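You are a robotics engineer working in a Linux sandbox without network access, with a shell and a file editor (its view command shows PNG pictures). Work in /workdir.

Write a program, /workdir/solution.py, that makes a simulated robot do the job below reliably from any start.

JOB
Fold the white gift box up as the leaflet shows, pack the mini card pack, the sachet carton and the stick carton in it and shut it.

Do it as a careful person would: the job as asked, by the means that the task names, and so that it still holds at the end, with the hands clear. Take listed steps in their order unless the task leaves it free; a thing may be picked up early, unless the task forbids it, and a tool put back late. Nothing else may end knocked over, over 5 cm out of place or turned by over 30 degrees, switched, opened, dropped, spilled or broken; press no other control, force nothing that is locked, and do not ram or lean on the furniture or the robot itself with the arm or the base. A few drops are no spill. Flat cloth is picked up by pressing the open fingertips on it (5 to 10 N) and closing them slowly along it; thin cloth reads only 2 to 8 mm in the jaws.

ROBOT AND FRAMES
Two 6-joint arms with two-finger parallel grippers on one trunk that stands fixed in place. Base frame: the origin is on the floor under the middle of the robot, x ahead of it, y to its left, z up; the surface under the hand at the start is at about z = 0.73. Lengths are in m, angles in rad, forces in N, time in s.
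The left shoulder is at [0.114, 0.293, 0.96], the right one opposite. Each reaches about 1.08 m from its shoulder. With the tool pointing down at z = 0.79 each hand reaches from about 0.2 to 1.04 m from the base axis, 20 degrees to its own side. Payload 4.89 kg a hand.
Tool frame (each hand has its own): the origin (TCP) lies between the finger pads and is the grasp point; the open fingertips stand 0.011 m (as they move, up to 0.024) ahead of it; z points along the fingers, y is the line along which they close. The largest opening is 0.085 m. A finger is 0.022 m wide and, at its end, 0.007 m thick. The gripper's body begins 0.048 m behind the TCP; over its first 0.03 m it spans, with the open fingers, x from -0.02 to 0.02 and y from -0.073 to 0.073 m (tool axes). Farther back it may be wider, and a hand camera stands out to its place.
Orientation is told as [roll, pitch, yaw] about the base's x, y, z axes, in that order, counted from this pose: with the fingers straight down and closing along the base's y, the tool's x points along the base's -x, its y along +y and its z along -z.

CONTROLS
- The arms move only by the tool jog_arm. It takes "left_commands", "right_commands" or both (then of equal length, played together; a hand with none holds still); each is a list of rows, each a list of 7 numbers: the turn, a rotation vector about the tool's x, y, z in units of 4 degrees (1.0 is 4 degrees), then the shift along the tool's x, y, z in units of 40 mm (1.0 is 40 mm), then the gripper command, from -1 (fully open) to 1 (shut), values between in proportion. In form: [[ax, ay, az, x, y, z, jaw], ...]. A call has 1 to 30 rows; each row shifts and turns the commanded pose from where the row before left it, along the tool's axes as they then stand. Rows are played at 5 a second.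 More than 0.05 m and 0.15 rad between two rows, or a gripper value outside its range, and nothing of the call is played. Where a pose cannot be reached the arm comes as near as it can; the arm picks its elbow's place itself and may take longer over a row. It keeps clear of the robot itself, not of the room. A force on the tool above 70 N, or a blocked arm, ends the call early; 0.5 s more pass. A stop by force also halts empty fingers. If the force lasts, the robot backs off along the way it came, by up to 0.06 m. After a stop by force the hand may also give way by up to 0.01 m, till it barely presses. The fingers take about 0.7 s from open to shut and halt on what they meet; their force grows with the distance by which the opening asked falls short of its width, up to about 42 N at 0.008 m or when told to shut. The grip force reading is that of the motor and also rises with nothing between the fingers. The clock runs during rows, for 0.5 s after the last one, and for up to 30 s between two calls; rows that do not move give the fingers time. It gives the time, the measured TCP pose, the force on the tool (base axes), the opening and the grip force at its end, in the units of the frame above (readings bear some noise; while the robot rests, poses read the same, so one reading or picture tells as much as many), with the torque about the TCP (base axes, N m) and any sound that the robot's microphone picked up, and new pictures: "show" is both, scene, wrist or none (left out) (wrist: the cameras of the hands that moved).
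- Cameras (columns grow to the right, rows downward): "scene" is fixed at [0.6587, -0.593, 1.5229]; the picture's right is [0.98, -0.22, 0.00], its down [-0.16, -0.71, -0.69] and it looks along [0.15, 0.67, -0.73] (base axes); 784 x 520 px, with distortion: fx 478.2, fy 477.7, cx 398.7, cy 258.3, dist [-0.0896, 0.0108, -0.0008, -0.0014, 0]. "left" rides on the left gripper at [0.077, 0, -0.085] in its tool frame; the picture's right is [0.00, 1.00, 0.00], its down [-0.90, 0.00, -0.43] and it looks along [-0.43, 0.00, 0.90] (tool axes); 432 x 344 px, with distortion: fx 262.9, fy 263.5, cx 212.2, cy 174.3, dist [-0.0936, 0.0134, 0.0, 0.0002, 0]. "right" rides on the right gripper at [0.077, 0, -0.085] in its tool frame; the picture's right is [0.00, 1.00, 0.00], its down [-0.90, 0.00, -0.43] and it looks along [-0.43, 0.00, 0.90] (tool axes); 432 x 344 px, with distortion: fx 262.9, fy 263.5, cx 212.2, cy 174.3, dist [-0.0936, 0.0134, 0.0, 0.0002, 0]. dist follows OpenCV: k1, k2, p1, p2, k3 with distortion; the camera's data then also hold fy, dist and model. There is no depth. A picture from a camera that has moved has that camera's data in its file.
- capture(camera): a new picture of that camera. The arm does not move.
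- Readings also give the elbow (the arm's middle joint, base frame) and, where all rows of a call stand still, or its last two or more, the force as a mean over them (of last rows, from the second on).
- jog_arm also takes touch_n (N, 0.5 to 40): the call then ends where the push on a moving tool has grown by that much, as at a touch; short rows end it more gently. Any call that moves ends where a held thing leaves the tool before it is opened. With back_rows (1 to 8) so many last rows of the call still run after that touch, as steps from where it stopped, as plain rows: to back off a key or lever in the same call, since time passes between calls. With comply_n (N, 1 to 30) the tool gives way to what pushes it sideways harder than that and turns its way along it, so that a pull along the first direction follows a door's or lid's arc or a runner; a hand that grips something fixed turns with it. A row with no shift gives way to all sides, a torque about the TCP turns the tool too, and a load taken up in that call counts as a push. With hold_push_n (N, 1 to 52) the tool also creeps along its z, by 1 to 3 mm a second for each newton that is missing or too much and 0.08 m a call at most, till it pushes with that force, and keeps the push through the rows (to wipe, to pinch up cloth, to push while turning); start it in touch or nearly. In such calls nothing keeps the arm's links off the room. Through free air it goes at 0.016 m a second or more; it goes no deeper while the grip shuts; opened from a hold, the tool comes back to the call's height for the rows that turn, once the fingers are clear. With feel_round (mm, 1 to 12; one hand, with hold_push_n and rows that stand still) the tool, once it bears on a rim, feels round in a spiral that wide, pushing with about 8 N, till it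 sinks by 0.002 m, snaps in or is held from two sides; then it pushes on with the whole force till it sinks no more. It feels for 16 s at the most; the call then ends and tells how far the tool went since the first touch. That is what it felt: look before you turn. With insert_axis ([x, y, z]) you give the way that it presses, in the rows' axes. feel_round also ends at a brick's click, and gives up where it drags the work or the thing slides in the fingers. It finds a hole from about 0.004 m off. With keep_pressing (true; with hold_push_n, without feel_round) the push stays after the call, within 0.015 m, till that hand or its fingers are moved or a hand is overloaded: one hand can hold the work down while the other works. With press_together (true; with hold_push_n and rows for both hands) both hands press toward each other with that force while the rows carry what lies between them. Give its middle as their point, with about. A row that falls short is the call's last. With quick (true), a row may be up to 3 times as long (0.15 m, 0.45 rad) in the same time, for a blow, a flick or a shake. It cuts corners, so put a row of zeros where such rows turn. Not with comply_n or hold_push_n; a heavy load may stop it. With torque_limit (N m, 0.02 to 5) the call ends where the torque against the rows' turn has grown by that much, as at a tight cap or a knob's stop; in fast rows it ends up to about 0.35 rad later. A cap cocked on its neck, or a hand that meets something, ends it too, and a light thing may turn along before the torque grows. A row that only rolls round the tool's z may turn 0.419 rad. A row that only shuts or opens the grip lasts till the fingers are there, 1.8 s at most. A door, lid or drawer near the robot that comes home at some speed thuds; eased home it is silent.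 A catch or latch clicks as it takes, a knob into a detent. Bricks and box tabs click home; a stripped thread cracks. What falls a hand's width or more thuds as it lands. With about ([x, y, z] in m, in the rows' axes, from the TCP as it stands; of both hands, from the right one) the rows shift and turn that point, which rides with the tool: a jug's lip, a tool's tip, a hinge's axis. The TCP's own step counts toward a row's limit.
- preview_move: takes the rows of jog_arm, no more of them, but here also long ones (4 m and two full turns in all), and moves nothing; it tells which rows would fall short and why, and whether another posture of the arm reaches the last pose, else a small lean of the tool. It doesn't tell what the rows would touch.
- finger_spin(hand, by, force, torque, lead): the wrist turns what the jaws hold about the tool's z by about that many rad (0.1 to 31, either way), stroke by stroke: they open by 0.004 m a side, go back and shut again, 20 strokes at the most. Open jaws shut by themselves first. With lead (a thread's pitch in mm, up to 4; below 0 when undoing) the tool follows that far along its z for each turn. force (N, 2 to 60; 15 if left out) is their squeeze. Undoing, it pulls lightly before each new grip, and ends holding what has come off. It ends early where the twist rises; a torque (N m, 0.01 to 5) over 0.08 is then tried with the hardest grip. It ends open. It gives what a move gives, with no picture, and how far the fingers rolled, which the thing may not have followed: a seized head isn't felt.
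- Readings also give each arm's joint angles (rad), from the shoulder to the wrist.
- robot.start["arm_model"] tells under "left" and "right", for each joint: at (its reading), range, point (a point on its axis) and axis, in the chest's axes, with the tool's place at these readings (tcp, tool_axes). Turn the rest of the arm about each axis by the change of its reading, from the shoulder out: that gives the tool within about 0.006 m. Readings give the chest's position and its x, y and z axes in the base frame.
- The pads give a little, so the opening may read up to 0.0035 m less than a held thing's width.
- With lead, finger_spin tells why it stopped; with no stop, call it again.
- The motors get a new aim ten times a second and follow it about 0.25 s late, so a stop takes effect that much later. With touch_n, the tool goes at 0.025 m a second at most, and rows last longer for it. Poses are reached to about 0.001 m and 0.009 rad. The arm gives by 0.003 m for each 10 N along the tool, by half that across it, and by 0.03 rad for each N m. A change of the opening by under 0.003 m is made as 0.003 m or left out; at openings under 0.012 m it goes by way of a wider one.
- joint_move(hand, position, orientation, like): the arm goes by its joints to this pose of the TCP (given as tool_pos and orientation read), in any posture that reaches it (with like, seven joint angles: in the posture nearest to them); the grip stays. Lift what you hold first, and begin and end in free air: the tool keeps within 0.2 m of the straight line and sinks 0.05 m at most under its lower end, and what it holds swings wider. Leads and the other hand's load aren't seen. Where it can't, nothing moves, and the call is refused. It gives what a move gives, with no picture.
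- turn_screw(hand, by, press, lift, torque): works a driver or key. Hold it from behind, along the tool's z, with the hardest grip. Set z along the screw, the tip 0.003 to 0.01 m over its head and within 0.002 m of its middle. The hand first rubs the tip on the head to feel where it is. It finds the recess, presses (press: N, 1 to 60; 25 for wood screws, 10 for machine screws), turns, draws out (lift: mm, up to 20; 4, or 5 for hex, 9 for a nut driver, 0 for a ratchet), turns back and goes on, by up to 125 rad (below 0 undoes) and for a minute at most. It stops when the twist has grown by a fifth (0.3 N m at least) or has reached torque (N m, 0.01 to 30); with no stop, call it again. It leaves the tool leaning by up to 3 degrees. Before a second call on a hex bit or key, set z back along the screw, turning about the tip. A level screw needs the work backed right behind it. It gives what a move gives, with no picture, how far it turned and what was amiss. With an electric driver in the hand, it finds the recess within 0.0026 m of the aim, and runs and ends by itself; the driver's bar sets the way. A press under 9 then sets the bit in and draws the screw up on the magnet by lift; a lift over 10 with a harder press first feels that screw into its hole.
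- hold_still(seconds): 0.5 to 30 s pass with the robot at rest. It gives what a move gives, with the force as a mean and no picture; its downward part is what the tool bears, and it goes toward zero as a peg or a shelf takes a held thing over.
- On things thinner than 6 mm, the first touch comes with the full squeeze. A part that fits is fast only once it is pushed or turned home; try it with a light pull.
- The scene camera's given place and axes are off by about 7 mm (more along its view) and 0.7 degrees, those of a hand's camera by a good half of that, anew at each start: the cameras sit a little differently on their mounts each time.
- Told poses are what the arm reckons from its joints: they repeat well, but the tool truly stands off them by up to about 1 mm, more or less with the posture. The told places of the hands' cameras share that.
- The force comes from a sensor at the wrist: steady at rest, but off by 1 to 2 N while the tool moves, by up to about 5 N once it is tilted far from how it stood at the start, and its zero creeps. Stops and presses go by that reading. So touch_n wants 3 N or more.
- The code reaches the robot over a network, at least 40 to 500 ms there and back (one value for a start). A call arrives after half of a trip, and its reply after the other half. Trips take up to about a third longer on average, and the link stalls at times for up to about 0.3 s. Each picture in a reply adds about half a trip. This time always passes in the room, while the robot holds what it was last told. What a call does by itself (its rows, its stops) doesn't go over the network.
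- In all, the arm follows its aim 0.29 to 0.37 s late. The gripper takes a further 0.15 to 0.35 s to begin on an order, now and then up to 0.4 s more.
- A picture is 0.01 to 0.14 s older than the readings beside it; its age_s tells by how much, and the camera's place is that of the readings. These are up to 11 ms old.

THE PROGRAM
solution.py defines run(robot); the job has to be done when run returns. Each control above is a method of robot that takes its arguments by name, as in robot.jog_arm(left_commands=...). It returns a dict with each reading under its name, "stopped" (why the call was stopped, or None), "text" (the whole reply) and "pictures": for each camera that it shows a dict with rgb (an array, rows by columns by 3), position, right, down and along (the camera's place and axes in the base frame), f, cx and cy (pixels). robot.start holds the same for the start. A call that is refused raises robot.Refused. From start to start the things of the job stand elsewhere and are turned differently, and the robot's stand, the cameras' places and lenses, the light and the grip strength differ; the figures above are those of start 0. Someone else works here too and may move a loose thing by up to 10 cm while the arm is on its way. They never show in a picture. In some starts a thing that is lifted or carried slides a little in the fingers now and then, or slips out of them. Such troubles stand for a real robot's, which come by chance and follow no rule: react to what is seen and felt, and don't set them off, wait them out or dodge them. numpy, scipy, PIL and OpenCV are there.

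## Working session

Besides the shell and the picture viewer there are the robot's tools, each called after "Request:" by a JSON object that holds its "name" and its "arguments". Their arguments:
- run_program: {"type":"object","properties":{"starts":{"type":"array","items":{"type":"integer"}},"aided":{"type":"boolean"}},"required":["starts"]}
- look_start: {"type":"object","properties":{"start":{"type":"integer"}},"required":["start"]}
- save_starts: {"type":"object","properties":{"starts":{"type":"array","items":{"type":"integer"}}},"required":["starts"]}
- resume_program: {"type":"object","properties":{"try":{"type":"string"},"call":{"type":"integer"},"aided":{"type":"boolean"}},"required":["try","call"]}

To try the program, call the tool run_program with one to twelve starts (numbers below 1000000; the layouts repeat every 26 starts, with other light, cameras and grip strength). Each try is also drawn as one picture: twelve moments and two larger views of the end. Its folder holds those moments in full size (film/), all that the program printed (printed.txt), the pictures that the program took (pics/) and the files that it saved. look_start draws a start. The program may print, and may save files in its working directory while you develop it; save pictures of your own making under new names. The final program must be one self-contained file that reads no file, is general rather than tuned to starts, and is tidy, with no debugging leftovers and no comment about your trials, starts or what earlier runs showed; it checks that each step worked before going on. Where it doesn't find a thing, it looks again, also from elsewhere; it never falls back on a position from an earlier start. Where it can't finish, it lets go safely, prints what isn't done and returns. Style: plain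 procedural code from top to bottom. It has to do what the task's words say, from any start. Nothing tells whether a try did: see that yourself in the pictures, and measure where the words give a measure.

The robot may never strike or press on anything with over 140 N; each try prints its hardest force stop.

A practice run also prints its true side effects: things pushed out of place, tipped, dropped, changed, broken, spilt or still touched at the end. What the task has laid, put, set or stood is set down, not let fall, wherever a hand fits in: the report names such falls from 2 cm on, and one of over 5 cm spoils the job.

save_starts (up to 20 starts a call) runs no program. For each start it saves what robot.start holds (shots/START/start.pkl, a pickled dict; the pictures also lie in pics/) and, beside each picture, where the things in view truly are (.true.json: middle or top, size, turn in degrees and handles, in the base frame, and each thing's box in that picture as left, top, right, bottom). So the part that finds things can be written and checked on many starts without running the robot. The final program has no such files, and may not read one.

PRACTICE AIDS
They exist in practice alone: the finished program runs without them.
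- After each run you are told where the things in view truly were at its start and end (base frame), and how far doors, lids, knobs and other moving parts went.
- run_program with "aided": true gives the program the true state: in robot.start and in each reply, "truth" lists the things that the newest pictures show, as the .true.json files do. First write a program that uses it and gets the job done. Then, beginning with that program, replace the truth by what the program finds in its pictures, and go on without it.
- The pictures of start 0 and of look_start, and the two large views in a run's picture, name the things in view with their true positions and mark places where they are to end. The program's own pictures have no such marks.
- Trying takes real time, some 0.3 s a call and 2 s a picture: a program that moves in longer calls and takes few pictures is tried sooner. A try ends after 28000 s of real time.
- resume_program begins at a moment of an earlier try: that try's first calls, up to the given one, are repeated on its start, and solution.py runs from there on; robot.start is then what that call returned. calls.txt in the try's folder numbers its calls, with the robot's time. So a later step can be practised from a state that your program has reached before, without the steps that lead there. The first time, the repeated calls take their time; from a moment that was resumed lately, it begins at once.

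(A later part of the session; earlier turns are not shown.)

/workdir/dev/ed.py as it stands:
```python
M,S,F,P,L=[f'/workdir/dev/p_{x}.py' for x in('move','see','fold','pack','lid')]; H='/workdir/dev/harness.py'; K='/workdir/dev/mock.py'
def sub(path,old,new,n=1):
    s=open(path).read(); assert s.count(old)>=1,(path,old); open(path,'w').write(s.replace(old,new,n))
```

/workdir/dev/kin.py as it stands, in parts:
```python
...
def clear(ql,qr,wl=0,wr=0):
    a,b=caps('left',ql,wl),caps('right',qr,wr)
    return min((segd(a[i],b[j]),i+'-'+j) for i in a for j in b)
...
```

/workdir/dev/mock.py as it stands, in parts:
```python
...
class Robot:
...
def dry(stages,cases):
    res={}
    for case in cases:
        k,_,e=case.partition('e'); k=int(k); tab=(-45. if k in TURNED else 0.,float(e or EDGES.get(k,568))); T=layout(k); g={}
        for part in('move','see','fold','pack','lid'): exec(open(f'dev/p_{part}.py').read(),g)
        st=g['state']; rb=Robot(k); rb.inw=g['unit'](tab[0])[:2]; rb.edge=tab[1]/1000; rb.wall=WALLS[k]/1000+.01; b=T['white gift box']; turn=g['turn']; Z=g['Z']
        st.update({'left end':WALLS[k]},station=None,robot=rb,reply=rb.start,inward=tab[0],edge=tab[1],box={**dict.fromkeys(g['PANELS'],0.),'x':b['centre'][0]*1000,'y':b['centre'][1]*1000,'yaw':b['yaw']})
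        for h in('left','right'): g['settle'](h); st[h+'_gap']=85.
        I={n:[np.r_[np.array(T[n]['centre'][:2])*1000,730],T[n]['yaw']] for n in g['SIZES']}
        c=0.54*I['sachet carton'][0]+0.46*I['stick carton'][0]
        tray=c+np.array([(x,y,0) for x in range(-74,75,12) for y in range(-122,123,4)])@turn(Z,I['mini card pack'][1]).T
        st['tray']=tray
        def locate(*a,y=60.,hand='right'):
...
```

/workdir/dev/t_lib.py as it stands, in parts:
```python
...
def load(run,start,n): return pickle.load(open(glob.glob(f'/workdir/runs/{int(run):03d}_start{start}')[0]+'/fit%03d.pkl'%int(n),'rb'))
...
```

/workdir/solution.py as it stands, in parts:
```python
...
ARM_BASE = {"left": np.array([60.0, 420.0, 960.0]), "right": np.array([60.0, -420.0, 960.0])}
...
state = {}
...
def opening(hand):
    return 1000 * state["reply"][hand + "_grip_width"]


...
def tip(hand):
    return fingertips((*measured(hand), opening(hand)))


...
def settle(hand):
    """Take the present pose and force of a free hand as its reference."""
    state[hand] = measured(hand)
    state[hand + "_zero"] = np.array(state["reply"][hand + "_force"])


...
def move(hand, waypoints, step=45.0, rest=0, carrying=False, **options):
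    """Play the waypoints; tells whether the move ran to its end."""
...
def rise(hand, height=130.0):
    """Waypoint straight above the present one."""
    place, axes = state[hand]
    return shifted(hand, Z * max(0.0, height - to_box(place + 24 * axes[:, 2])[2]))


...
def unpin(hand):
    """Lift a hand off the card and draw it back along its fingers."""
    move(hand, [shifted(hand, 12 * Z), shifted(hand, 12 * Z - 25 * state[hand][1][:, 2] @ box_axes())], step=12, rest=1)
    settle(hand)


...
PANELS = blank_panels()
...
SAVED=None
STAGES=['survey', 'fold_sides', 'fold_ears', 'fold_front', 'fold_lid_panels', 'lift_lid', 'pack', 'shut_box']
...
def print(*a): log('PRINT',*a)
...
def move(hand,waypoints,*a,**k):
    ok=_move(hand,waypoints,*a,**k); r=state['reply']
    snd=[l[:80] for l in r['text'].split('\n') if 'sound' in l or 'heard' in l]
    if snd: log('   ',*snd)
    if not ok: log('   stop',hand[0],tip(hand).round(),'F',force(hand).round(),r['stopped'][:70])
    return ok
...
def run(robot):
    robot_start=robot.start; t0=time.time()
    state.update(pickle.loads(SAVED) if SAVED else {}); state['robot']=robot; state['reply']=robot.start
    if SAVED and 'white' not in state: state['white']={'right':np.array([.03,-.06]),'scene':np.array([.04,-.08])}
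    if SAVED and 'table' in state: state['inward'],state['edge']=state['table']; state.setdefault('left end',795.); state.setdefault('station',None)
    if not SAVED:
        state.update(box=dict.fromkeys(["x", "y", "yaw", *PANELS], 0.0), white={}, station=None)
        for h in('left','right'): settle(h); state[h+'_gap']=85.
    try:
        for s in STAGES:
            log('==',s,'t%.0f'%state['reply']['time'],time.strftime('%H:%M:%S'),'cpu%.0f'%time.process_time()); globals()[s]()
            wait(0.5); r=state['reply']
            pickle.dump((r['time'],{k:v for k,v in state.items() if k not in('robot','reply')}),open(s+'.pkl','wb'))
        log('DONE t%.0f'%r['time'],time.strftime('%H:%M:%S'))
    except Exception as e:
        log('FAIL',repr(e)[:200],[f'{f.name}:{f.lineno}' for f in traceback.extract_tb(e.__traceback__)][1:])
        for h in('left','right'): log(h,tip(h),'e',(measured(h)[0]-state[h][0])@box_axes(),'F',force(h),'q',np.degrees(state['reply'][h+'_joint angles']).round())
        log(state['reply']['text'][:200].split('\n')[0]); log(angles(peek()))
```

Request:
{"name": "run_program", "arguments": {"starts": [53,46,66,43,49,30,51,36], "aided": true}}

```text
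start 53: the program ran to its end; ended at 5 s after 1 calls; force stops 0; side effects: none; picture: runs/050_start53/film.png
truly, at the start (base frame, m): white gift box middle [0.554, -0.578, 0.731], turned 133.0 degrees; mini card pack middle [0.801, -0.339, 0.742], turned 2.0 degrees; white gift box inside top [0.553, -0.579, 0.733], turned 133.0 degrees; sachet carton middle [0.798, -0.259, 0.742], turned 1.0 degrees; stick carton middle [0.803, -0.406, 0.742], turned 3.0 degrees; white gift box right side middle [0.464, -0.483, 0.731], turned to 0.0 degrees (shut 90.0, open 0.0); white gift box right back ear middle [0.386, -0.556, 0.731], turned to 0.0 degrees (shut 90.0, open 0.0); white gift box right front ear middle [0.543, -0.409, 0.731], turned to -0.0 degrees (shut 90.0, open 0.0); white gift box right lid wing middle [0.312, -0.641, 0.731], turned to 0.0 degrees (shut 90.0, open 0.0); white gift box back wall middle [0.473, -0.654, 0.731], turned to -0.0 degrees (shut 90.0, open 0.0); white gift box front wall middle [0.635, -0.502, 0.731], turned to -0.0 degrees (shut 90.0, open 0.0); white gift box wall top middle [0.658, -0.479, 0.731], turned to -0.0 degrees (shut 90.0, open 0.0); white gift box lid middle [0.397, -0.726, 0.731], turned to 0.0 degrees (shut 90.0, open 0.0); white gift box inner wall middle [0.681, -0.458, 0.731], turned to -0.0 degrees (shut 90.0, open 0.0); white gift box left side middle [0.644, -0.673, 0.731], turned to 0.0 degrees (shut 90.0, open 0.0); white gift box left back ear middle [0.565, -0.746, 0.731], turned to 0.0 degrees (shut 90.0, open 0.0)
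truly, at the end (base frame, m): white gift box middle [0.554, -0.578, 0.731], turned 133.0 degrees; mini card pack middle [0.801, -0.339, 0.742], turned 2.0 degrees; white gift box inside top [0.553, -0.579, 0.733], turned 133.0 degrees; sachet carton middle [0.798, -0.259, 0.742], turned 1.0 degrees; stick carton middle [0.803, -0.406, 0.742], turned 3.0 degrees; white gift box right side middle [0.464, -0.483, 0.731], turned to 0.0 degrees (shut 90.0, open 0.0); white gift box right back ear middle [0.386, -0.556, 0.731], turned to 0.0 degrees (shut 90.0, open 0.0); white gift box right front ear middle [0.543, -0.409, 0.731], turned to -0.0 degrees (shut 90.0, open 0.0); white gift box right lid wing middle [0.312, -0.641, 0.731], turned to 0.0 degrees (shut 90.0, open 0.0); white gift box back wall middle [0.473, -0.654, 0.731], turned to -0.0 degrees (shut 90.0, open 0.0); white gift box front wall middle [0.635, -0.502, 0.731], turned to -0.0 degrees (shut 90.0, open 0.0); white gift box wall top middle [0.658, -0.479, 0.731], turned to -0.0 degrees (shut 90.0, open 0.0); white gift box lid middle [0.397, -0.726, 0.731], turned to 0.0 degrees (shut 90.0, open 0.0); white gift box inner wall middle [0.681, -0.458, 0.731], turned to -0.0 degrees (shut 90.0, open 0.0); white gift box left side middle [0.644, -0.673, 0.731], turned to 0.0 degrees (shut 90.0, open 0.0); white gift box left back ear middle [0.565, -0.746, 0.731], turned to 0.0 degrees (shut 90.0, open 0.0)
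truly, parts that move: white gift box right side turns from 90 (shut) to 0 (open) degrees: 0 at the start, 0 to 0 on the way, 0 at the end; white gift box right back ear turns from 90 (shut) to 0 (open) degrees: 0 at the start, 0 to 0 on the way, 0 at the end; white gift box right front ear turns from 90 (shut) to 0 (open) degrees: -0 at the start, -0 to -0 on the way, -0 at the end; white gift box right lid wing turns from 90 (shut) to 0 (open) degrees: 0 at the start, 0 to 0 on the way, 0 at the end; white gift box back wall turns from 90 (shut) to 0 (open) degrees: -0 at the start, -0 to -0 on the way, -0 at the end; white gift box front wall turns from 90 (shut) to 0 (open) degrees: -0 at the start, -0 to -0 on the way, -0 at the end; white gift box wall top turns from 90 (shut) to 0 (open) degrees: -0 at the start, -0 to -0 on the way, -0 at the end; white gift box lid turns from 90 (shut) to 0 (open) degrees: 0 at the start, 0 to 0 on the way, 0 at the end

start 46: the program ran to its end; ended at 5 s after 1 calls; force stops 0; side effects: none; picture: runs/050_start46/film.png
truly, at the start (base frame, m): white gift box middle [0.515, -0.587, 0.731], turned 153.0 degrees; mini card pack middle [0.755, -0.301, 0.742], turned 55.0 degrees; white gift box inside top [0.514, -0.588, 0.733], turned 153.0 degrees; sachet carton middle [0.689, -0.255, 0.742], turned 54.0 degrees; stick carton middle [0.81, -0.339, 0.742], turned 56.0 degrees; white gift box right side middle [0.399, -0.527, 0.731], turned to 0.0 degrees (shut 90.0, open 0.0); white gift box right front ear middle [0.449, -0.431, 0.731], turned to -0.0 degrees (shut 90.0, open 0.0); white gift box right back ear middle [0.35, -0.622, 0.731], turned to 0.0 degrees (shut 90.0, open 0.0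); white gift box front wall middle [0.566, -0.488, 0.731], turned to -0.0 degrees (shut 90.0, open 0.0); white gift box back wall middle [0.464, -0.685, 0.731], turned to -0.0 degrees (shut 90.0, open 0.0); white gift box wall top middle [0.581, -0.46, 0.731], turned to -0.0 degrees (shut 90.0, open 0.0); white gift box inner wall middle [0.596, -0.431, 0.731], turned to -0.0 degrees (shut 90.0, open 0.0); white gift box right lid wing middle [0.308, -0.727, 0.731], turned to 0.0 degrees (shut 90.0, open 0.0); white gift box lid middle [0.415, -0.779, 0.731], turned to 0.0 degrees (shut 90.0, open 0.0); white gift box left side middle [0.631, -0.647, 0.731], turned to 0.0 degrees (shut 90.0, open 0.0); white gift box left front ear middle [0.68, -0.551, 0.731], turned to -0.0 degrees (shut 90.0, open 0.0)
truly, at the end (base frame, m): white gift box middle [0.515, -0.587, 0.731], turned 153.0 degrees; mini card pack middle [0.755, -0.301, 0.742], turned 55.0 degrees; white gift box inside top [0.514, -0.588, 0.733], turned 153.0 degrees; sachet carton middle [0.689, -0.255, 0.742], turned 54.0 degrees; stick carton middle [0.81, -0.339, 0.742], turned 56.0 degrees; white gift box right side middle [0.399, -0.527, 0.731], turned to 0.0 degrees (shut 90.0, open 0.0); white gift box right front ear middle [0.449, -0.431, 0.731], turned to -0.0 degrees (shut 90.0, open 0.0); white gift box right back ear middle [0.35, -0.622, 0.731], turned to 0.0 degrees (shut 90.0, open 0.0); white gift box front wall middle [0.566, -0.488, 0.731], turned to -0.0 degrees (shut 90.0, open 0.0); white gift box back wall middle [0.464, -0.685, 0.731], turned to -0.0 degrees (shut 90.0, open 0.0); white gift box wall top middle [0.581, -0.46, 0.731], turned to -0.0 degrees (shut 90.0, open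 0.0); white gift box inner wall middle [0.596, -0.431, 0.731], turned to -0.0 degrees (shut 90.0, open 0.0); white gift box right lid wing middle [0.308, -0.727, 0.731], turned to 0.0 degrees (shut 90.0, open 0.0); white gift box lid middle [0.415, -0.779, 0.731], turned to 0.0 degrees (shut 90.0, open 0.0); white gift box left side middle [0.631, -0.647, 0.731], turned to 0.0 degrees (shut 90.0, open 0.0); white gift box left front ear middle [0.68, -0.551, 0.731], turned to -0.0 degrees (shut 90.0, open 0.0)
truly, parts that move: white gift box right side turns from 90 (shut) to 0 (open) degrees: 0 at the start, 0 to 0 on the way, 0 at the end; white gift box right front ear turns from 90 (shut) to 0 (open) degrees: -0 at the start, -0 to -0 on the way, -0 at the end; white gift box right back ear turns from 90 (shut) to 0 (open) degrees: 0 at the start, 0 to 0 on the way, 0 at the end; white gift box front wall turns from 90 (shut) to 0 (open) degrees: -0 at the start, -0 to -0 on the way, -0 at the end; white gift box back wall turns from 90 (shut) to 0 (open) degrees: -0 at the start, -0 to -0 on the way, -0 at the end; white gift box wall top turns from 90 (shut) to 0 (open) degrees: -0 at the start, -0 to -0 on the way, -0 at the end; white gift box inner wall turns from 90 (shut) to 0 (open) degrees: -0 at the start, -0 to -0 on the way, -0 at the end; white gift box right lid wing turns from 90 (shut) to 0 (open) degrees: 0 at the start, 0 to 0 on the way, 0 at the end

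start 66: the program ran to its end; ended at 5 s after 1 calls; force stops 0; side effects: none; picture: runs/050_start66/film.png
truly, at the start (base frame, m): white gift box middle [0.734, 0.149, 0.731], turned -169.0 degrees; mini card pack middle [0.688, 0.512, 0.742], turned -163.0 degrees; white gift box inside top [0.735, 0.148, 0.733], turned -169.0 degrees; sachet carton middle [0.711, 0.435, 0.742], turned -164.0 degrees; stick carton middle [0.669, 0.576, 0.742], turned -162.0 degrees; gift tray middle [0.692, 0.5, 0.736], turned -163.0 degrees; white gift box right side middle [0.606, 0.124, 0.731], turned to 0.0 degrees (shut 90.0, open 0.0); white gift box right back ear middle [0.628, 0.018, 0.731], turned to 0.0 degrees (shut 90.0, open 0.0); white gift box right front ear middle [0.585, 0.229, 0.731], turned to -0.0 degrees (shut 90.0, open 0.0); white gift box right lid wing middle [0.66, -0.089, 0.731], turned to 0.0 degrees (shut 90.0, open 0.0); white gift box inner wall middle [0.7, 0.321, 0.731], turned to -0.0 degrees (shut 90.0, open 0.0); white gift box wall top middle [0.706, 0.29, 0.731], turned to -0.0 degrees (shut 90.0, open 0.0); white gift box back wall middle [0.756, 0.041, 0.731], turned to -0.0 degrees (shut 90.0, open 0.0); white gift box front wall middle [0.713, 0.258, 0.731], turned to -0.0 degrees (shut 90.0, open 0.0); white gift box lid middle [0.777, -0.063, 0.731], turned to 0.0 degrees (shut 90.0, open 0.0)
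truly, at the end (base frame, m): white gift box middle [0.734, 0.149, 0.731], turned -169.0 degrees; mini card pack middle [0.688, 0.512, 0.742], turned -163.0 degrees; white gift box inside top [0.735, 0.148, 0.733], turned -169.0 degrees; sachet carton middle [0.711, 0.435, 0.742], turned -164.0 degrees; stick carton middle [0.669, 0.576, 0.742], turned -162.0 degrees; gift tray middle [0.692, 0.5, 0.736], turned -163.0 degrees; white gift box right side middle [0.606, 0.124, 0.731], turned to 0.0 degrees (shut 90.0, open 0.0); white gift box right back ear middle [0.628, 0.018, 0.731], turned to 0.0 degrees (shut 90.0, open 0.0); white gift box right front ear middle [0.585, 0.229, 0.731], turned to -0.0 degrees (shut 90.0, open 0.0); white gift box right lid wing middle [0.66, -0.089, 0.731], turned to 0.0 degrees (shut 90.0, open 0.0); white gift box inner wall middle [0.7, 0.321, 0.731], turned to -0.0 degrees (shut 90.0, open 0.0); white gift box wall top middle [0.706, 0.29, 0.731], turned to -0.0 degrees (shut 90.0, open 0.0); white gift box back wall middle [0.756, 0.041, 0.731], turned to -0.0 degrees (shut 90.0, open 0.0); white gift box front wall middle [0.713, 0.258, 0.731], turned to -0.0 degrees (shut 90.0, open 0.0); white gift box lid middle [0.777, -0.063, 0.731], turned to 0.0 degrees (shut 90.0, open 0.0)
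truly, parts that move: white gift box right side turns from 90 (shut) to 0 (open) degrees: 0 at the start, 0 to 0 on the way, 0 at the end; white gift box right back ear turns from 90 (shut) to 0 (open) degrees: 0 at the start, 0 to 0 on the way, 0 at the end; white gift box right front ear turns from 90 (shut) to 0 (open) degrees: -0 at the start, -0 to -0 on the way, -0 at the end; white gift box right lid wing turns from 90 (shut) to 0 (open) degrees: 0 at the start, 0 to 0 on the way, 0 at the end; white gift box inner wall turns from 90 (shut) to 0 (open) degrees: -0 at the start, -0 to -0 on the way, -0 at the end; white gift box wall top turns from 90 (shut) to 0 (open) degrees: -0 at the start, -0 to -0 on the way, -0 at the end; white gift box back wall turns from 90 (shut) to 0 (open) degrees: -0 at the start, -0 to -0 on the way, -0 at the end; white gift box front wall turns from 90 (shut) to 0 (open) degrees: -0 at the start, -0 to -0 on the way, -0 at the end

start 43: the program ran to its end; ended at 5 s after 1 calls; force stops 0; side effects: none; picture: runs/050_start43/film.png
truly, at the start (base frame, m): white gift box middle [0.796, 0.04, 0.731], turned -173.0 degrees; mini card pack middle [0.813, 0.372, 0.742], turned 15.0 degrees; white gift box inside top [0.797, 0.038, 0.733], turned -173.0 degrees; sachet carton middle [0.792, 0.449, 0.742], turned 14.0 degrees; stick carton middle [0.831, 0.307, 0.742], turned 16.0 degrees; white gift box right back ear middle [0.679, -0.082, 0.731], turned to 0.0 degrees (shut 90.0, open 0.0); white gift box right lid wing middle [0.703, -0.192, 0.731], turned to 0.0 degrees (shut 90.0, open 0.0); white gift box right side middle [0.667, 0.025, 0.731], turned to 0.0 degrees (shut 90.0, open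 0.0); white gift box back wall middle [0.809, -0.07, 0.731], turned to -0.0 degrees (shut 90.0, open 0.0); white gift box lid middle [0.822, -0.175, 0.731], turned to 0.0 degrees (shut 90.0, open 0.0); white gift box right front ear middle [0.654, 0.132, 0.731], turned to -0.0 degrees (shut 90.0, open 0.0); white gift box lid flap middle [0.833, -0.275, 0.731], turned to 0.0 degrees (shut 90.0, open 0.0); white gift box front wall middle [0.783, 0.15, 0.731], turned to -0.0 degrees (shut 90.0, open 0.0); gift tray middle [0.81, 0.383, 0.736], turned 15.0 degrees; white gift box wall top middle [0.78, 0.182, 0.731], turned to -0.0 degrees (shut 90.0, open 0.0); white gift box left back ear middle [0.939, -0.052, 0.731], turned to 0.0 degrees (shut 90.0, open 0.0)
truly, at the end (base frame, m): white gift box middle [0.796, 0.04, 0.731], turned -173.0 degrees; mini card pack middle [0.813, 0.372, 0.742], turned 15.0 degrees; white gift box inside top [0.797, 0.038, 0.733], turned -173.0 degrees; sachet carton middle [0.792, 0.449, 0.742], turned 14.0 degrees; stick carton middle [0.831, 0.307, 0.742], turned 16.0 degrees; white gift box right back ear middle [0.679, -0.082, 0.731], turned to 0.0 degrees (shut 90.0, open 0.0); white gift box right lid wing middle [0.703, -0.192, 0.731], turned to 0.0 degrees (shut 90.0, open 0.0); white gift box right side middle [0.667, 0.025, 0.731], turned to 0.0 degrees (shut 90.0, open 0.0); white gift box back wall middle [0.809, -0.07, 0.731], turned to -0.0 degrees (shut 90.0, open 0.0); white gift box lid middle [0.822, -0.175, 0.731], turned to 0.0 degrees (shut 90.0, open 0.0); white gift box right front ear middle [0.654, 0.132, 0.731], turned to -0.0 degrees (shut 90.0, open 0.0); white gift box lid flap middle [0.833, -0.275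, 0.731], turned to 0.0 degrees (shut 90.0, open 0.0); white gift box front wall middle [0.783, 0.15, 0.731], turned to -0.0 degrees (shut 90.0, open 0.0); gift tray middle [0.81, 0.383, 0.736], turned 15.0 degrees; white gift box wall top middle [0.78, 0.182, 0.731], turned to -0.0 degrees (shut 90.0, open 0.0); white gift box left back ear middle [0.939, -0.052, 0.731], turned to 0.0 degrees (shut 90.0, open 0.0)
truly, parts that move: white gift box right back ear turns from 90 (shut) to 0 (open) degrees: 0 at the start, 0 to 0 on the way, 0 at the end; white gift box right lid wing turns from 90 (shut) to 0 (open) degrees: 0 at the start, 0 to 0 on the way, 0 at the end; white gift box right side turns from 90 (shut) to 0 (open) degrees: 0 at the start, 0 to 0 on the way, 0 at the end; white gift box back wall turns from 90 (shut) to 0 (open) degrees: -0 at the start, -0 to -0 on the way, -0 at the end; white gift box lid turns from 90 (shut) to 0 (open) degrees: 0 at the start, 0 to 0 on the way, 0 at the end; white gift box right front ear turns from 90 (shut) to 0 (open) degrees: -0 at the start, -0 to -0 on the way, -0 at the end; white gift box lid flap turns from 90 (shut) to 0 (open) degrees: 0 at the start, 0 to 0 on the way, 0 at the end; white gift box front wall turns from 90 (shut) to 0 (open) degrees: -0 at the start, -0 to -0 on the way, -0 at the end

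start 49: the program ran to its end; ended at 5 s after 1 calls; force stops 0; side effects: none; picture: runs/050_start49/film.png
truly, at the start (base frame, m): white gift box middle [0.801, -0.004, 0.731], turned 156.0 degrees; mini card pack middle [0.818, 0.39, 0.742], turned 169.0 degrees; white gift box inside top [0.8, -0.005, 0.733], turned 156.0 degrees; sachet carton middle [0.802, 0.311, 0.742], turned 168.0 degrees; stick carton middle [0.831, 0.455, 0.742], turned 170.0 degrees; white gift box right lid wing middle [0.602, -0.155, 0.731], turned to 0.0 degrees (shut 90.0, open 0.0); white gift box right back ear middle [0.638, -0.048, 0.731], turned to 0.0 degrees (shut 90.0, open 0.0); white gift box lid middle [0.712, -0.201, 0.731], turned to 0.0 degrees (shut 90.0, open 0.0); white gift box back wall middle [0.755, -0.105, 0.731], turned to -0.0 degrees (shut 90.0, open 0.0); white gift box right side middle [0.682, 0.05, 0.731], turned to 0.0 degrees (shut 90.0, open 0.0); white gift box lid flap middle [0.67, -0.293, 0.731], turned to 0.0 degrees (shut 90.0, open 0.0); white gift box left lid wing middle [0.819, -0.253, 0.731], turned to 0.0 degrees (shut 90.0, open 0.0); white gift box left back ear middle [0.875, -0.156, 0.731], turned to 0.0 degrees (shut 90.0, open 0.0); white gift box right front ear middle [0.727, 0.148, 0.731], turned to -0.0 degrees (shut 90.0, open 0.0); gift tray middle [0.816, 0.378, 0.736], turned 169.0 degrees; white gift box left side middle [0.92, -0.058, 0.731], turned to 0.0 degrees (shut 90.0, open 0.0)
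truly, at the end (base frame, m): white gift box middle [0.801, -0.004, 0.731], turned 156.0 degrees; mini card pack middle [0.818, 0.39, 0.742], turned 169.0 degrees; white gift box inside top [0.8, -0.005, 0.733], turned 156.0 degrees; sachet carton middle [0.802, 0.311, 0.742], turned 168.0 degrees; stick carton middle [0.831, 0.455, 0.742], turned 170.0 degrees; white gift box right lid wing middle [0.602, -0.155, 0.731], turned to 0.0 degrees (shut 90.0, open 0.0); white gift box right back ear middle [0.638, -0.048, 0.731], turned to 0.0 degrees (shut 90.0, open 0.0); white gift box lid middle [0.712, -0.201, 0.731], turned to 0.0 degrees (shut 90.0, open 0.0); white gift box back wall middle [0.755, -0.105, 0.731], turned to -0.0 degrees (shut 90.0, open 0.0); white gift box right side middle [0.682, 0.05, 0.731], turned to 0.0 degrees (shut 90.0, open 0.0); white gift box lid flap middle [0.67, -0.293, 0.731], turned to 0.0 degrees (shut 90.0, open 0.0); white gift box left lid wing middle [0.819, -0.253, 0.731], turned to 0.0 degrees (shut 90.0, open 0.0); white gift box left back ear middle [0.875, -0.156, 0.731], turned to 0.0 degrees (shut 90.0, open 0.0); white gift box right front ear middle [0.727, 0.148, 0.731], turned to -0.0 degrees (shut 90.0, open 0.0); gift tray middle [0.816, 0.378, 0.736], turned 169.0 degrees; white gift box left side middle [0.92, -0.058, 0.731], turned to 0.0 degrees (shut 90.0, open 0.0)
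truly, parts that move: white gift box right lid wing turns from 90 (shut) to 0 (open) degrees: 0 at the start, 0 to 0 on the way, 0 at the end; white gift box right back ear turns from 90 (shut) to 0 (open) degrees: 0 at the start, 0 to 0 on the way, 0 at the end; white gift box lid turns from 90 (shut) to 0 (open) degrees: 0 at the start, 0 to 0 on the way, 0 at the end; white gift box back wall turns from 90 (shut) to 0 (open) degrees: -0 at the start, -0 to -0 on the way, -0 at the end; white gift box right side turns from 90 (shut) to 0 (open) degrees: 0 at the start, 0 to 0 on the way, 0 at the end; white gift box lid flap turns from 90 (shut) to 0 (open) degrees: 0 at the start, 0 to 0 on the way, 0 at the end; white gift box left lid wing turns from 90 (shut) to 0 (open) degrees: 0 at the start, 0 to 0 on the way, 0 at the end; white gift box left back ear turns from 90 (shut) to 0 (open) degrees: 0 at the start, 0 to 0 on the way, 0 at the end

start 30: the program ran to its end; ended at 5 s after 1 calls; force stops 0; side effects: none; picture: runs/050_start30/film.png
truly, at the start (base frame, m): white gift box middle [0.686, -0.357, 0.731], turned 148.0 degrees; mini card pack middle [0.95, -0.117, 0.742], turned -86.0 degrees; white gift box inside top [0.685, -0.358, 0.733], turned 148.0 degrees; sachet carton middle [1.03, -0.112, 0.742], turned -87.0 degrees; stick carton middle [0.883, -0.121, 0.742], turned -85.0 degrees; white gift box lid middle [0.572, -0.541, 0.731], turned to 0.0 degrees (shut 90.0, open 0.0); white gift box back wall middle [0.627, -0.451, 0.731], turned to -0.0 degrees (shut 90.0, open 0.0); white gift box left lid wing middle [0.672, -0.607, 0.731], turned to 0.0 degrees (shut 90.0, open 0.0); white gift box right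 front ear middle [0.631, -0.197, 0.731], turned to -0.0 degrees (shut 90.0, open 0.0); white gift box left back ear middle [0.74, -0.517, 0.731], turned to 0.0 degrees (shut 90.0, open 0.0); white gift box right lid wing middle [0.468, -0.481, 0.731], turned to 0.0 degrees (shut 90.0, open 0.0); white gift box lid flap middle [0.519, -0.627, 0.731], turned to 0.0 degrees (shut 90.0, open 0.0); white gift box right back ear middle [0.518, -0.38, 0.731], turned to 0.0 degrees (shut 90.0, open 0.0); white gift box inner wall middle [0.778, -0.208, 0.731], turned to -0.0 degrees (shut 90.0, open 0.0); white gift box left side middle [0.797, -0.426, 0.731], turned to 0.0 degrees (shut 90.0, open 0.0); white gift box wall top middle [0.761, -0.235, 0.731], turned to -0.0 degrees (shut 90.0, open 0.0)
truly, at the end (base frame, m): white gift box middle [0.686, -0.357, 0.731], turned 148.0 degrees; mini card pack middle [0.95, -0.117, 0.742], turned -86.0 degrees; white gift box inside top [0.685, -0.358, 0.733], turned 148.0 degrees; sachet carton middle [1.03, -0.112, 0.742], turned -87.0 degrees; stick carton middle [0.883, -0.121, 0.742], turned -85.0 degrees; white gift box lid middle [0.572, -0.541, 0.731], turned to 0.0 degrees (shut 90.0, open 0.0); white gift box back wall middle [0.627, -0.451, 0.731], turned to -0.0 degrees (shut 90.0, open 0.0); white gift box left lid wing middle [0.672, -0.607, 0.731], turned to 0.0 degrees (shut 90.0, open 0.0); white gift box right front ear middle [0.631, -0.197, 0.731], turned to -0.0 degrees (shut 90.0, open 0.0); white gift box left back ear middle [0.74, -0.517, 0.731], turned to 0.0 degrees (shut 90.0, open 0.0); white gift box right lid wing middle [0.468, -0.481, 0.731], turned to 0.0 degrees (shut 90.0, open 0.0);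 white gift box lid flap middle [0.519, -0.627, 0.731], turned to 0.0 degrees (shut 90.0, open 0.0); white gift box right back ear middle [0.518, -0.38, 0.731], turned to 0.0 degrees (shut 90.0, open 0.0); white gift box inner wall middle [0.778, -0.208, 0.731], turned to -0.0 degrees (shut 90.0, open 0.0); white gift box left side middle [0.797, -0.426, 0.731], turned to 0.0 degrees (shut 90.0, open 0.0); white gift box wall top middle [0.761, -0.235, 0.731], turned to -0.0 degrees (shut 90.0, open 0.0)
truly, parts that move: white gift box lid turns from 90 (shut) to 0 (open) degrees: 0 at the start, 0 to 0 on the way, 0 at the end; white gift box back wall turns from 90 (shut) to 0 (open) degrees: -0 at the start, -0 to -0 on the way, -0 at the end; white gift box left lid wing turns from 90 (shut) to 0 (open) degrees: 0 at the start, 0 to 0 on the way, 0 at the end; white gift box right front ear turns from 90 (shut) to 0 (open) degrees: -0 at the start, -0 to -0 on the way, -0 at the end; white gift box left back ear turns from 90 (shut) to 0 (open) degrees: 0 at the start, 0 to 0 on the way, 0 at the end; white gift box right lid wing turns from 90 (shut) to 0 (open) degrees: 0 at the start, 0 to 0 on the way, 0 at the end; white gift box lid flap turns from 90 (shut) to 0 (open) degrees: 0 at the start, 0 to 0 on the way, 0 at the end; white gift box right back ear turns from 90 (shut) to 0 (open) degrees: 0 at the start, 0 to 0 on the way, 0 at the end

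start 51: the program ran to its end; ended at 5 s after 1 calls; force stops 0; side effects: none; picture: runs/050_start51/film.png
truly, at the start (base frame, m): white gift box middle [0.771, -0.003, 0.731], turned -176.0 degrees; mini card pack middle [0.832, 0.352, 0.742], turned 89.0 degrees; white gift box inside top [0.771, -0.005, 0.733], turned -176.0 degrees; sachet carton middle [0.752, 0.354, 0.742], turned 88.0 degrees; stick carton middle [0.899, 0.35, 0.742], turned 90.0 degrees; white gift box right back ear middle [0.647, -0.119, 0.731], turned to 0.0 degrees (shut 90.0, open 0.0); white gift box right side middle [0.64, -0.012, 0.731], turned to 0.0 degrees (shut 90.0, open 0.0); white gift box back wall middle [0.778, -0.114, 0.731], turned to -0.0 degrees (shut 90.0, open 0.0); white gift box right lid wing middle [0.665, -0.23, 0.731], turned to 0.0 degrees (shut 90.0, open 0.0); white gift box right front ear middle [0.634, 0.096, 0.731], turned to -0.0 degrees (shut 90.0, open 0.0); white gift box lid middle [0.784, -0.219, 0.731], turned to 0.0 degrees (shut 90.0, open 0.0); white gift box front wall middle [0.764, 0.107, 0.731], turned to -0.0 degrees (shut 90.0, open 0.0); white gift box wall top middle [0.762, 0.139, 0.731], turned to -0.0 degrees (shut 90.0, open 0.0); white gift box inner wall middle [0.76, 0.171, 0.731], turned to -0.0 degrees (shut 90.0, open 0.0); white gift box left back ear middle [0.908, -0.103, 0.731], turned to 0.0 degrees (shut 90.0, open 0.0); white gift box left side middle [0.901, 0.005, 0.731], turned to 0.0 degrees (shut 90.0, open 0.0)
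truly, at the end (base frame, m): white gift box middle [0.771, -0.003, 0.731], turned -176.0 degrees; mini card pack middle [0.832, 0.352, 0.742], turned 89.0 degrees; white gift box inside top [0.771, -0.005, 0.733], turned -176.0 degrees; sachet carton middle [0.752, 0.354, 0.742], turned 88.0 degrees; stick carton middle [0.899, 0.35, 0.742], turned 90.0 degrees; white gift box right back ear middle [0.647, -0.119, 0.731], turned to 0.0 degrees (shut 90.0, open 0.0); white gift box right side middle [0.64, -0.012, 0.731], turned to 0.0 degrees (shut 90.0, open 0.0); white gift box back wall middle [0.778, -0.114, 0.731], turned to -0.0 degrees (shut 90.0, open 0.0); white gift box right lid wing middle [0.665, -0.23, 0.731], turned to 0.0 degrees (shut 90.0, open 0.0); white gift box right front ear middle [0.634, 0.096, 0.731], turned to -0.0 degrees (shut 90.0, open 0.0); white gift box lid middle [0.784, -0.219, 0.731], turned to 0.0 degrees (shut 90.0, open 0.0); white gift box front wall middle [0.764, 0.107, 0.731], turned to -0.0 degrees (shut 90.0, open 0.0); white gift box wall top middle [0.762, 0.139, 0.731], turned to -0.0 degrees (shut 90.0, open 0.0); white gift box inner wall middle [0.76, 0.171, 0.731], turned to -0.0 degrees (shut 90.0, open 0.0); white gift box left back ear middle [0.908, -0.103, 0.731], turned to 0.0 degrees (shut 90.0, open 0.0); white gift box left side middle [0.901, 0.005, 0.731], turned to 0.0 degrees (shut 90.0, open 0.0)
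truly, parts that move: white gift box right back ear turns from 90 (shut) to 0 (open) degrees: 0 at the start, 0 to 0 on the way, 0 at the end; white gift box right side turns from 90 (shut) to 0 (open) degrees: 0 at the start, 0 to 0 on the way, 0 at the end; white gift box back wall turns from 90 (shut) to 0 (open) degrees: -0 at the start, -0 to -0 on the way, -0 at the end; white gift box right lid wing turns from 90 (shut) to 0 (open) degrees: 0 at the start, 0 to 0 on the way, 0 at the end; white gift box right front ear turns from 90 (shut) to 0 (open) degrees: -0 at the start, -0 to -0 on the way, -0 at the end; white gift box lid turns from 90 (shut) to 0 (open) degrees: 0 at the start, 0 to 0 on the way, 0 at the end; white gift box front wall turns from 90 (shut) to 0 (open) degrees: -0 at the start, -0 to -0 on the way, -0 at the end; white gift box wall top turns from 90 (shut) to 0 (open) degrees: -0 at the start, -0 to -0 on the way, -0 at the end

start 36: the program ran to its end; ended at 5 s after 1 calls; force stops 0; side effects: none; picture: runs/050_start36/film.png
truly, at the start (base frame, m): white gift box middle [0.779, 0.053, 0.731], turned 165.0 degrees; mini card pack middle [0.906, 0.329, 0.742], turned 78.0 degrees; white gift box inside top [0.779, 0.051, 0.733], turned 165.0 degrees; sachet carton middle [0.828, 0.345, 0.742], turned 77.0 degrees; stick carton middle [0.972, 0.315, 0.742], turned 79.0 degrees; white gift box right lid wing middle [0.606, -0.127, 0.731], turned to 0.0 degrees (shut 90.0, open 0.0); white gift box right back ear middle [0.625, -0.016, 0.731], turned to 0.0 degrees (shut 90.0, open 0.0); white gift box lid middle [0.722, -0.156, 0.731], turned to 0.0 degrees (shut 90.0, open 0.0); white gift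 box lid flap middle [0.695, -0.253, 0.731], turned to 0.0 degrees (shut 90.0, open 0.0); white gift box right front ear middle [0.682, 0.191, 0.731], turned to -0.0 degrees (shut 90.0, open 0.0); white gift box back wall middle [0.75, -0.054, 0.731], turned to -0.0 degrees (shut 90.0, open 0.0); white gift box right side middle [0.653, 0.087, 0.731], turned to -0.0 degrees (shut 90.0, open 0.0); white gift box left lid wing middle [0.836, -0.191, 0.731], turned to 0.0 degrees (shut 90.0, open 0.0); white gift box inner wall middle [0.826, 0.221, 0.731], turned to -0.0 degrees (shut 90.0, open 0.0); white gift box wall top middle [0.817, 0.191, 0.731], turned to -0.0 degrees (shut 90.0, open 0.0); white gift box front wall middle [0.808, 0.16, 0.731], turned to -0.0 degrees (shut 90.0, open 0.0)
truly, at the end (base frame, m): white gift box middle [0.779, 0.053, 0.731], turned 165.0 degrees; mini card pack middle [0.906, 0.329, 0.742], turned 78.0 degrees; white gift box inside top [0.779, 0.051, 0.733], turned 165.0 degrees; sachet carton middle [0.828, 0.345, 0.742], turned 77.0 degrees; stick carton middle [0.972, 0.315, 0.742], turned 79.0 degrees; white gift box right lid wing middle [0.606, -0.127, 0.731], turned to 0.0 degrees (shut 90.0, open 0.0); white gift box right back ear middle [0.625, -0.016, 0.731], turned to 0.0 degrees (shut 90.0, open 0.0); white gift box lid middle [0.722, -0.156, 0.731], turned to 0.0 degrees (shut 90.0, open 0.0); white gift box lid flap middle [0.695, -0.253, 0.731], turned to 0.0 degrees (shut 90.0, open 0.0); white gift box right front ear middle [0.682, 0.191, 0.731], turned to -0.0 degrees (shut 90.0, open 0.0); white gift box back wall middle [0.75, -0.054, 0.731], turned to -0.0 degrees (shut 90.0, open 0.0); white gift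 box right side middle [0.653, 0.087, 0.731], turned to -0.0 degrees (shut 90.0, open 0.0); white gift box left lid wing middle [0.836, -0.191, 0.731], turned to 0.0 degrees (shut 90.0, open 0.0); white gift box inner wall middle [0.826, 0.221, 0.731], turned to -0.0 degrees (shut 90.0, open 0.0); white gift box wall top middle [0.817, 0.191, 0.731], turned to -0.0 degrees (shut 90.0, open 0.0); white gift box front wall middle [0.808, 0.16, 0.731], turned to -0.0 degrees (shut 90.0, open 0.0)
truly, parts that move: white gift box right lid wing turns from 90 (shut) to 0 (open) degrees: 0 at the start, 0 to 0 on the way, 0 at the end; white gift box right back ear turns from 90 (shut) to 0 (open) degrees: 0 at the start, 0 to 0 on the way, 0 at the end; white gift box lid turns from 90 (shut) to 0 (open) degrees: 0 at the start, 0 to 0 on the way, 0 at the end; white gift box lid flap turns from 90 (shut) to 0 (open) degrees: 0 at the start, 0 to 0 on the way, 0 at the end; white gift box right front ear turns from 90 (shut) to 0 (open) degrees: -0 at the start, -0 to -0 on the way, -0 at the end; white gift box back wall turns from 90 (shut) to 0 (open) degrees: -0 at the start, -0 to -0 on the way, -0 at the end; white gift box right side turns from 90 (shut) to 0 (open) degrees: -0 at the start, -0 to -0 on the way, -0 at the end; white gift box left lid wing turns from 90 (shut) to 0 (open) degrees: 0 at the start, 0 to 0 on the way, 0 at the end
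```

```bash
cd /workdir; dev/last 8 "PRINT|AMISS|MISS|FAIL|DONE| end |blocked|slip|left the|nudged|drawn" 150
```

```text
#### runs/050_start30
FAIL KeyError('inward') ['survey:703', 'look:643', 'off_wall:106', 'table_side:93']
#### runs/050_start36
FAIL KeyError('inward') ['survey:703', 'look:643', 'off_wall:106', 'table_side:93']
#### runs/050_start43
FAIL KeyError('inward') ['survey:703', 'look:643', 'off_wall:106', 'table_side:93']
#### runs/050_start46
FAIL KeyError('inward') ['survey:703', 'look:643', 'off_wall:106', 'table_side:93']
#### runs/050_start49
FAIL KeyError('inward') ['survey:703', 'look:643', 'off_wall:106', 'table_side:93']
#### runs/050_start51
FAIL KeyError('inward') ['survey:703', 'look:643', 'off_wall:106', 'table_side:93']
#### runs/050_start53
FAIL KeyError('inward') ['survey:703', 'look:643', 'off_wall:106', 'table_side:93']
#### runs/050_start66
FAIL KeyError('inward') ['survey:703', 'look:643', 'off_wall:106', 'table_side:93']
```

```bash
cd /workdir; cat > dev/p_run.py <<'E'
# ---------------------------------------------------------------- the job

STEPS = [("finding the blank", survey), ("folding up the sides", fold_sides), ("folding in the ears", fold_ears),
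         ("locking the front wall", fold_front), ("folding the wings and the flap", fold_lid_panels),
         ("raising the lid", lift_lid), ("packing the three items", pack), ("shutting the lid", shut_box)]


def begin(robot):
    state.clear()
    state.update(robot=robot, reply=robot.start, inward=0.0, station=None, white={},
                 box=dict.fromkeys(["x", "y", "yaw", *PANELS], 0.0))
    for hand in ARM_BASE:
        settle(hand)
        state[hand + "_gap"] = min(85.0, opening(hand))


def withdraw(robot):
    """Lift each hand that is still down at the work."""
    for hand in ARM_BASE:
        try:
            settle(hand)
            if tip(hand)[2] < 125:
                unpin(hand)
                move(hand, [rise(hand, 180)], step=15, touch_n=15)
        except robot.Refused as trouble:
            print(f"The {hand} hand could not be lifted:", trouble)


def run(robot):
    begin(robot)
    for number, (_, step) in enumerate(STEPS):
        try:
            step()
        except (Unfinished, robot.Refused) as trouble:
            print("Stopped:", trouble)
            print("Not done:", ", ".join(name for name, _ in STEPS[number:]))
            withdraw(robot)
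            return
    print("The box is folded, packed and shut.")
E
python - <<'E'
exec(open('dev/ed.py').read())
sub('dev/mk',"'pack','lid')","'pack','lid','run')")
s=open(H).read()
a=s.index("    state.update(pickle.loads(SAVED)"); b=s.index("    try:\n        for s in STAGES")
s=s[:a]+"""    begin(robot); state.update(pickle.loads(SAVED) if SAVED else {})
    if 'table' in state: state['inward'],state['edge']=state['table']; state.setdefault('left end',795.)
"""+s[b:]
open(H,'w').write(s)
E
cat > dev/smoke.py <<'E'
"runs solution.py's survey against saved pictures and the kinematic mock"
import sys,os,pickle; sys.path.insert(0,'/workdir/dev')
import mock,numpy as np,cv2
src=open('/workdir/solution.py').read(); os.makedirs('/tmp/smoke',exist_ok=True)
rb=mock.Robot(5); rb.inw=np.array([1.,0]); rb.edge=.568; rb.wall=.6; rb.Refused=ValueError
rb.start['pictures']=pickle.load(open('shots/5/start.pkl','rb'))['pictures']; vs=pickle.load(open('runs/047_start31/fit001.pkl','rb'))[1]
def capture(camera):
    v=vs.pop(0); return {'pictures':{camera:dict(rgb=v['rgb'],position=v['place']/1000,right=v['axes'][0],down=v['axes'][1],along=v['axes'][2],f=v['focal'][0],fy=v['focal'][1],cx=v['centre'][0],cy=v['centre'][1],dist=v['dist'])}}
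rb.capture=capture; os.chdir('/tmp/smoke'); g={}; exec(src,g); g['begin'](rb); g['survey'](); print('smoke ok',{k:round(g['state'][k]) for k in('inward','edge','left end')})
E
dev/mk $(cat dev/ALL) v=0; python dev/smoke.py; python -m pyflakes solution.py 2>&1 | head
```

```text
smoke ok {'inward': 0, 'edge': 569, 'left end': 594}
python3.13: No module named pyflakes
```

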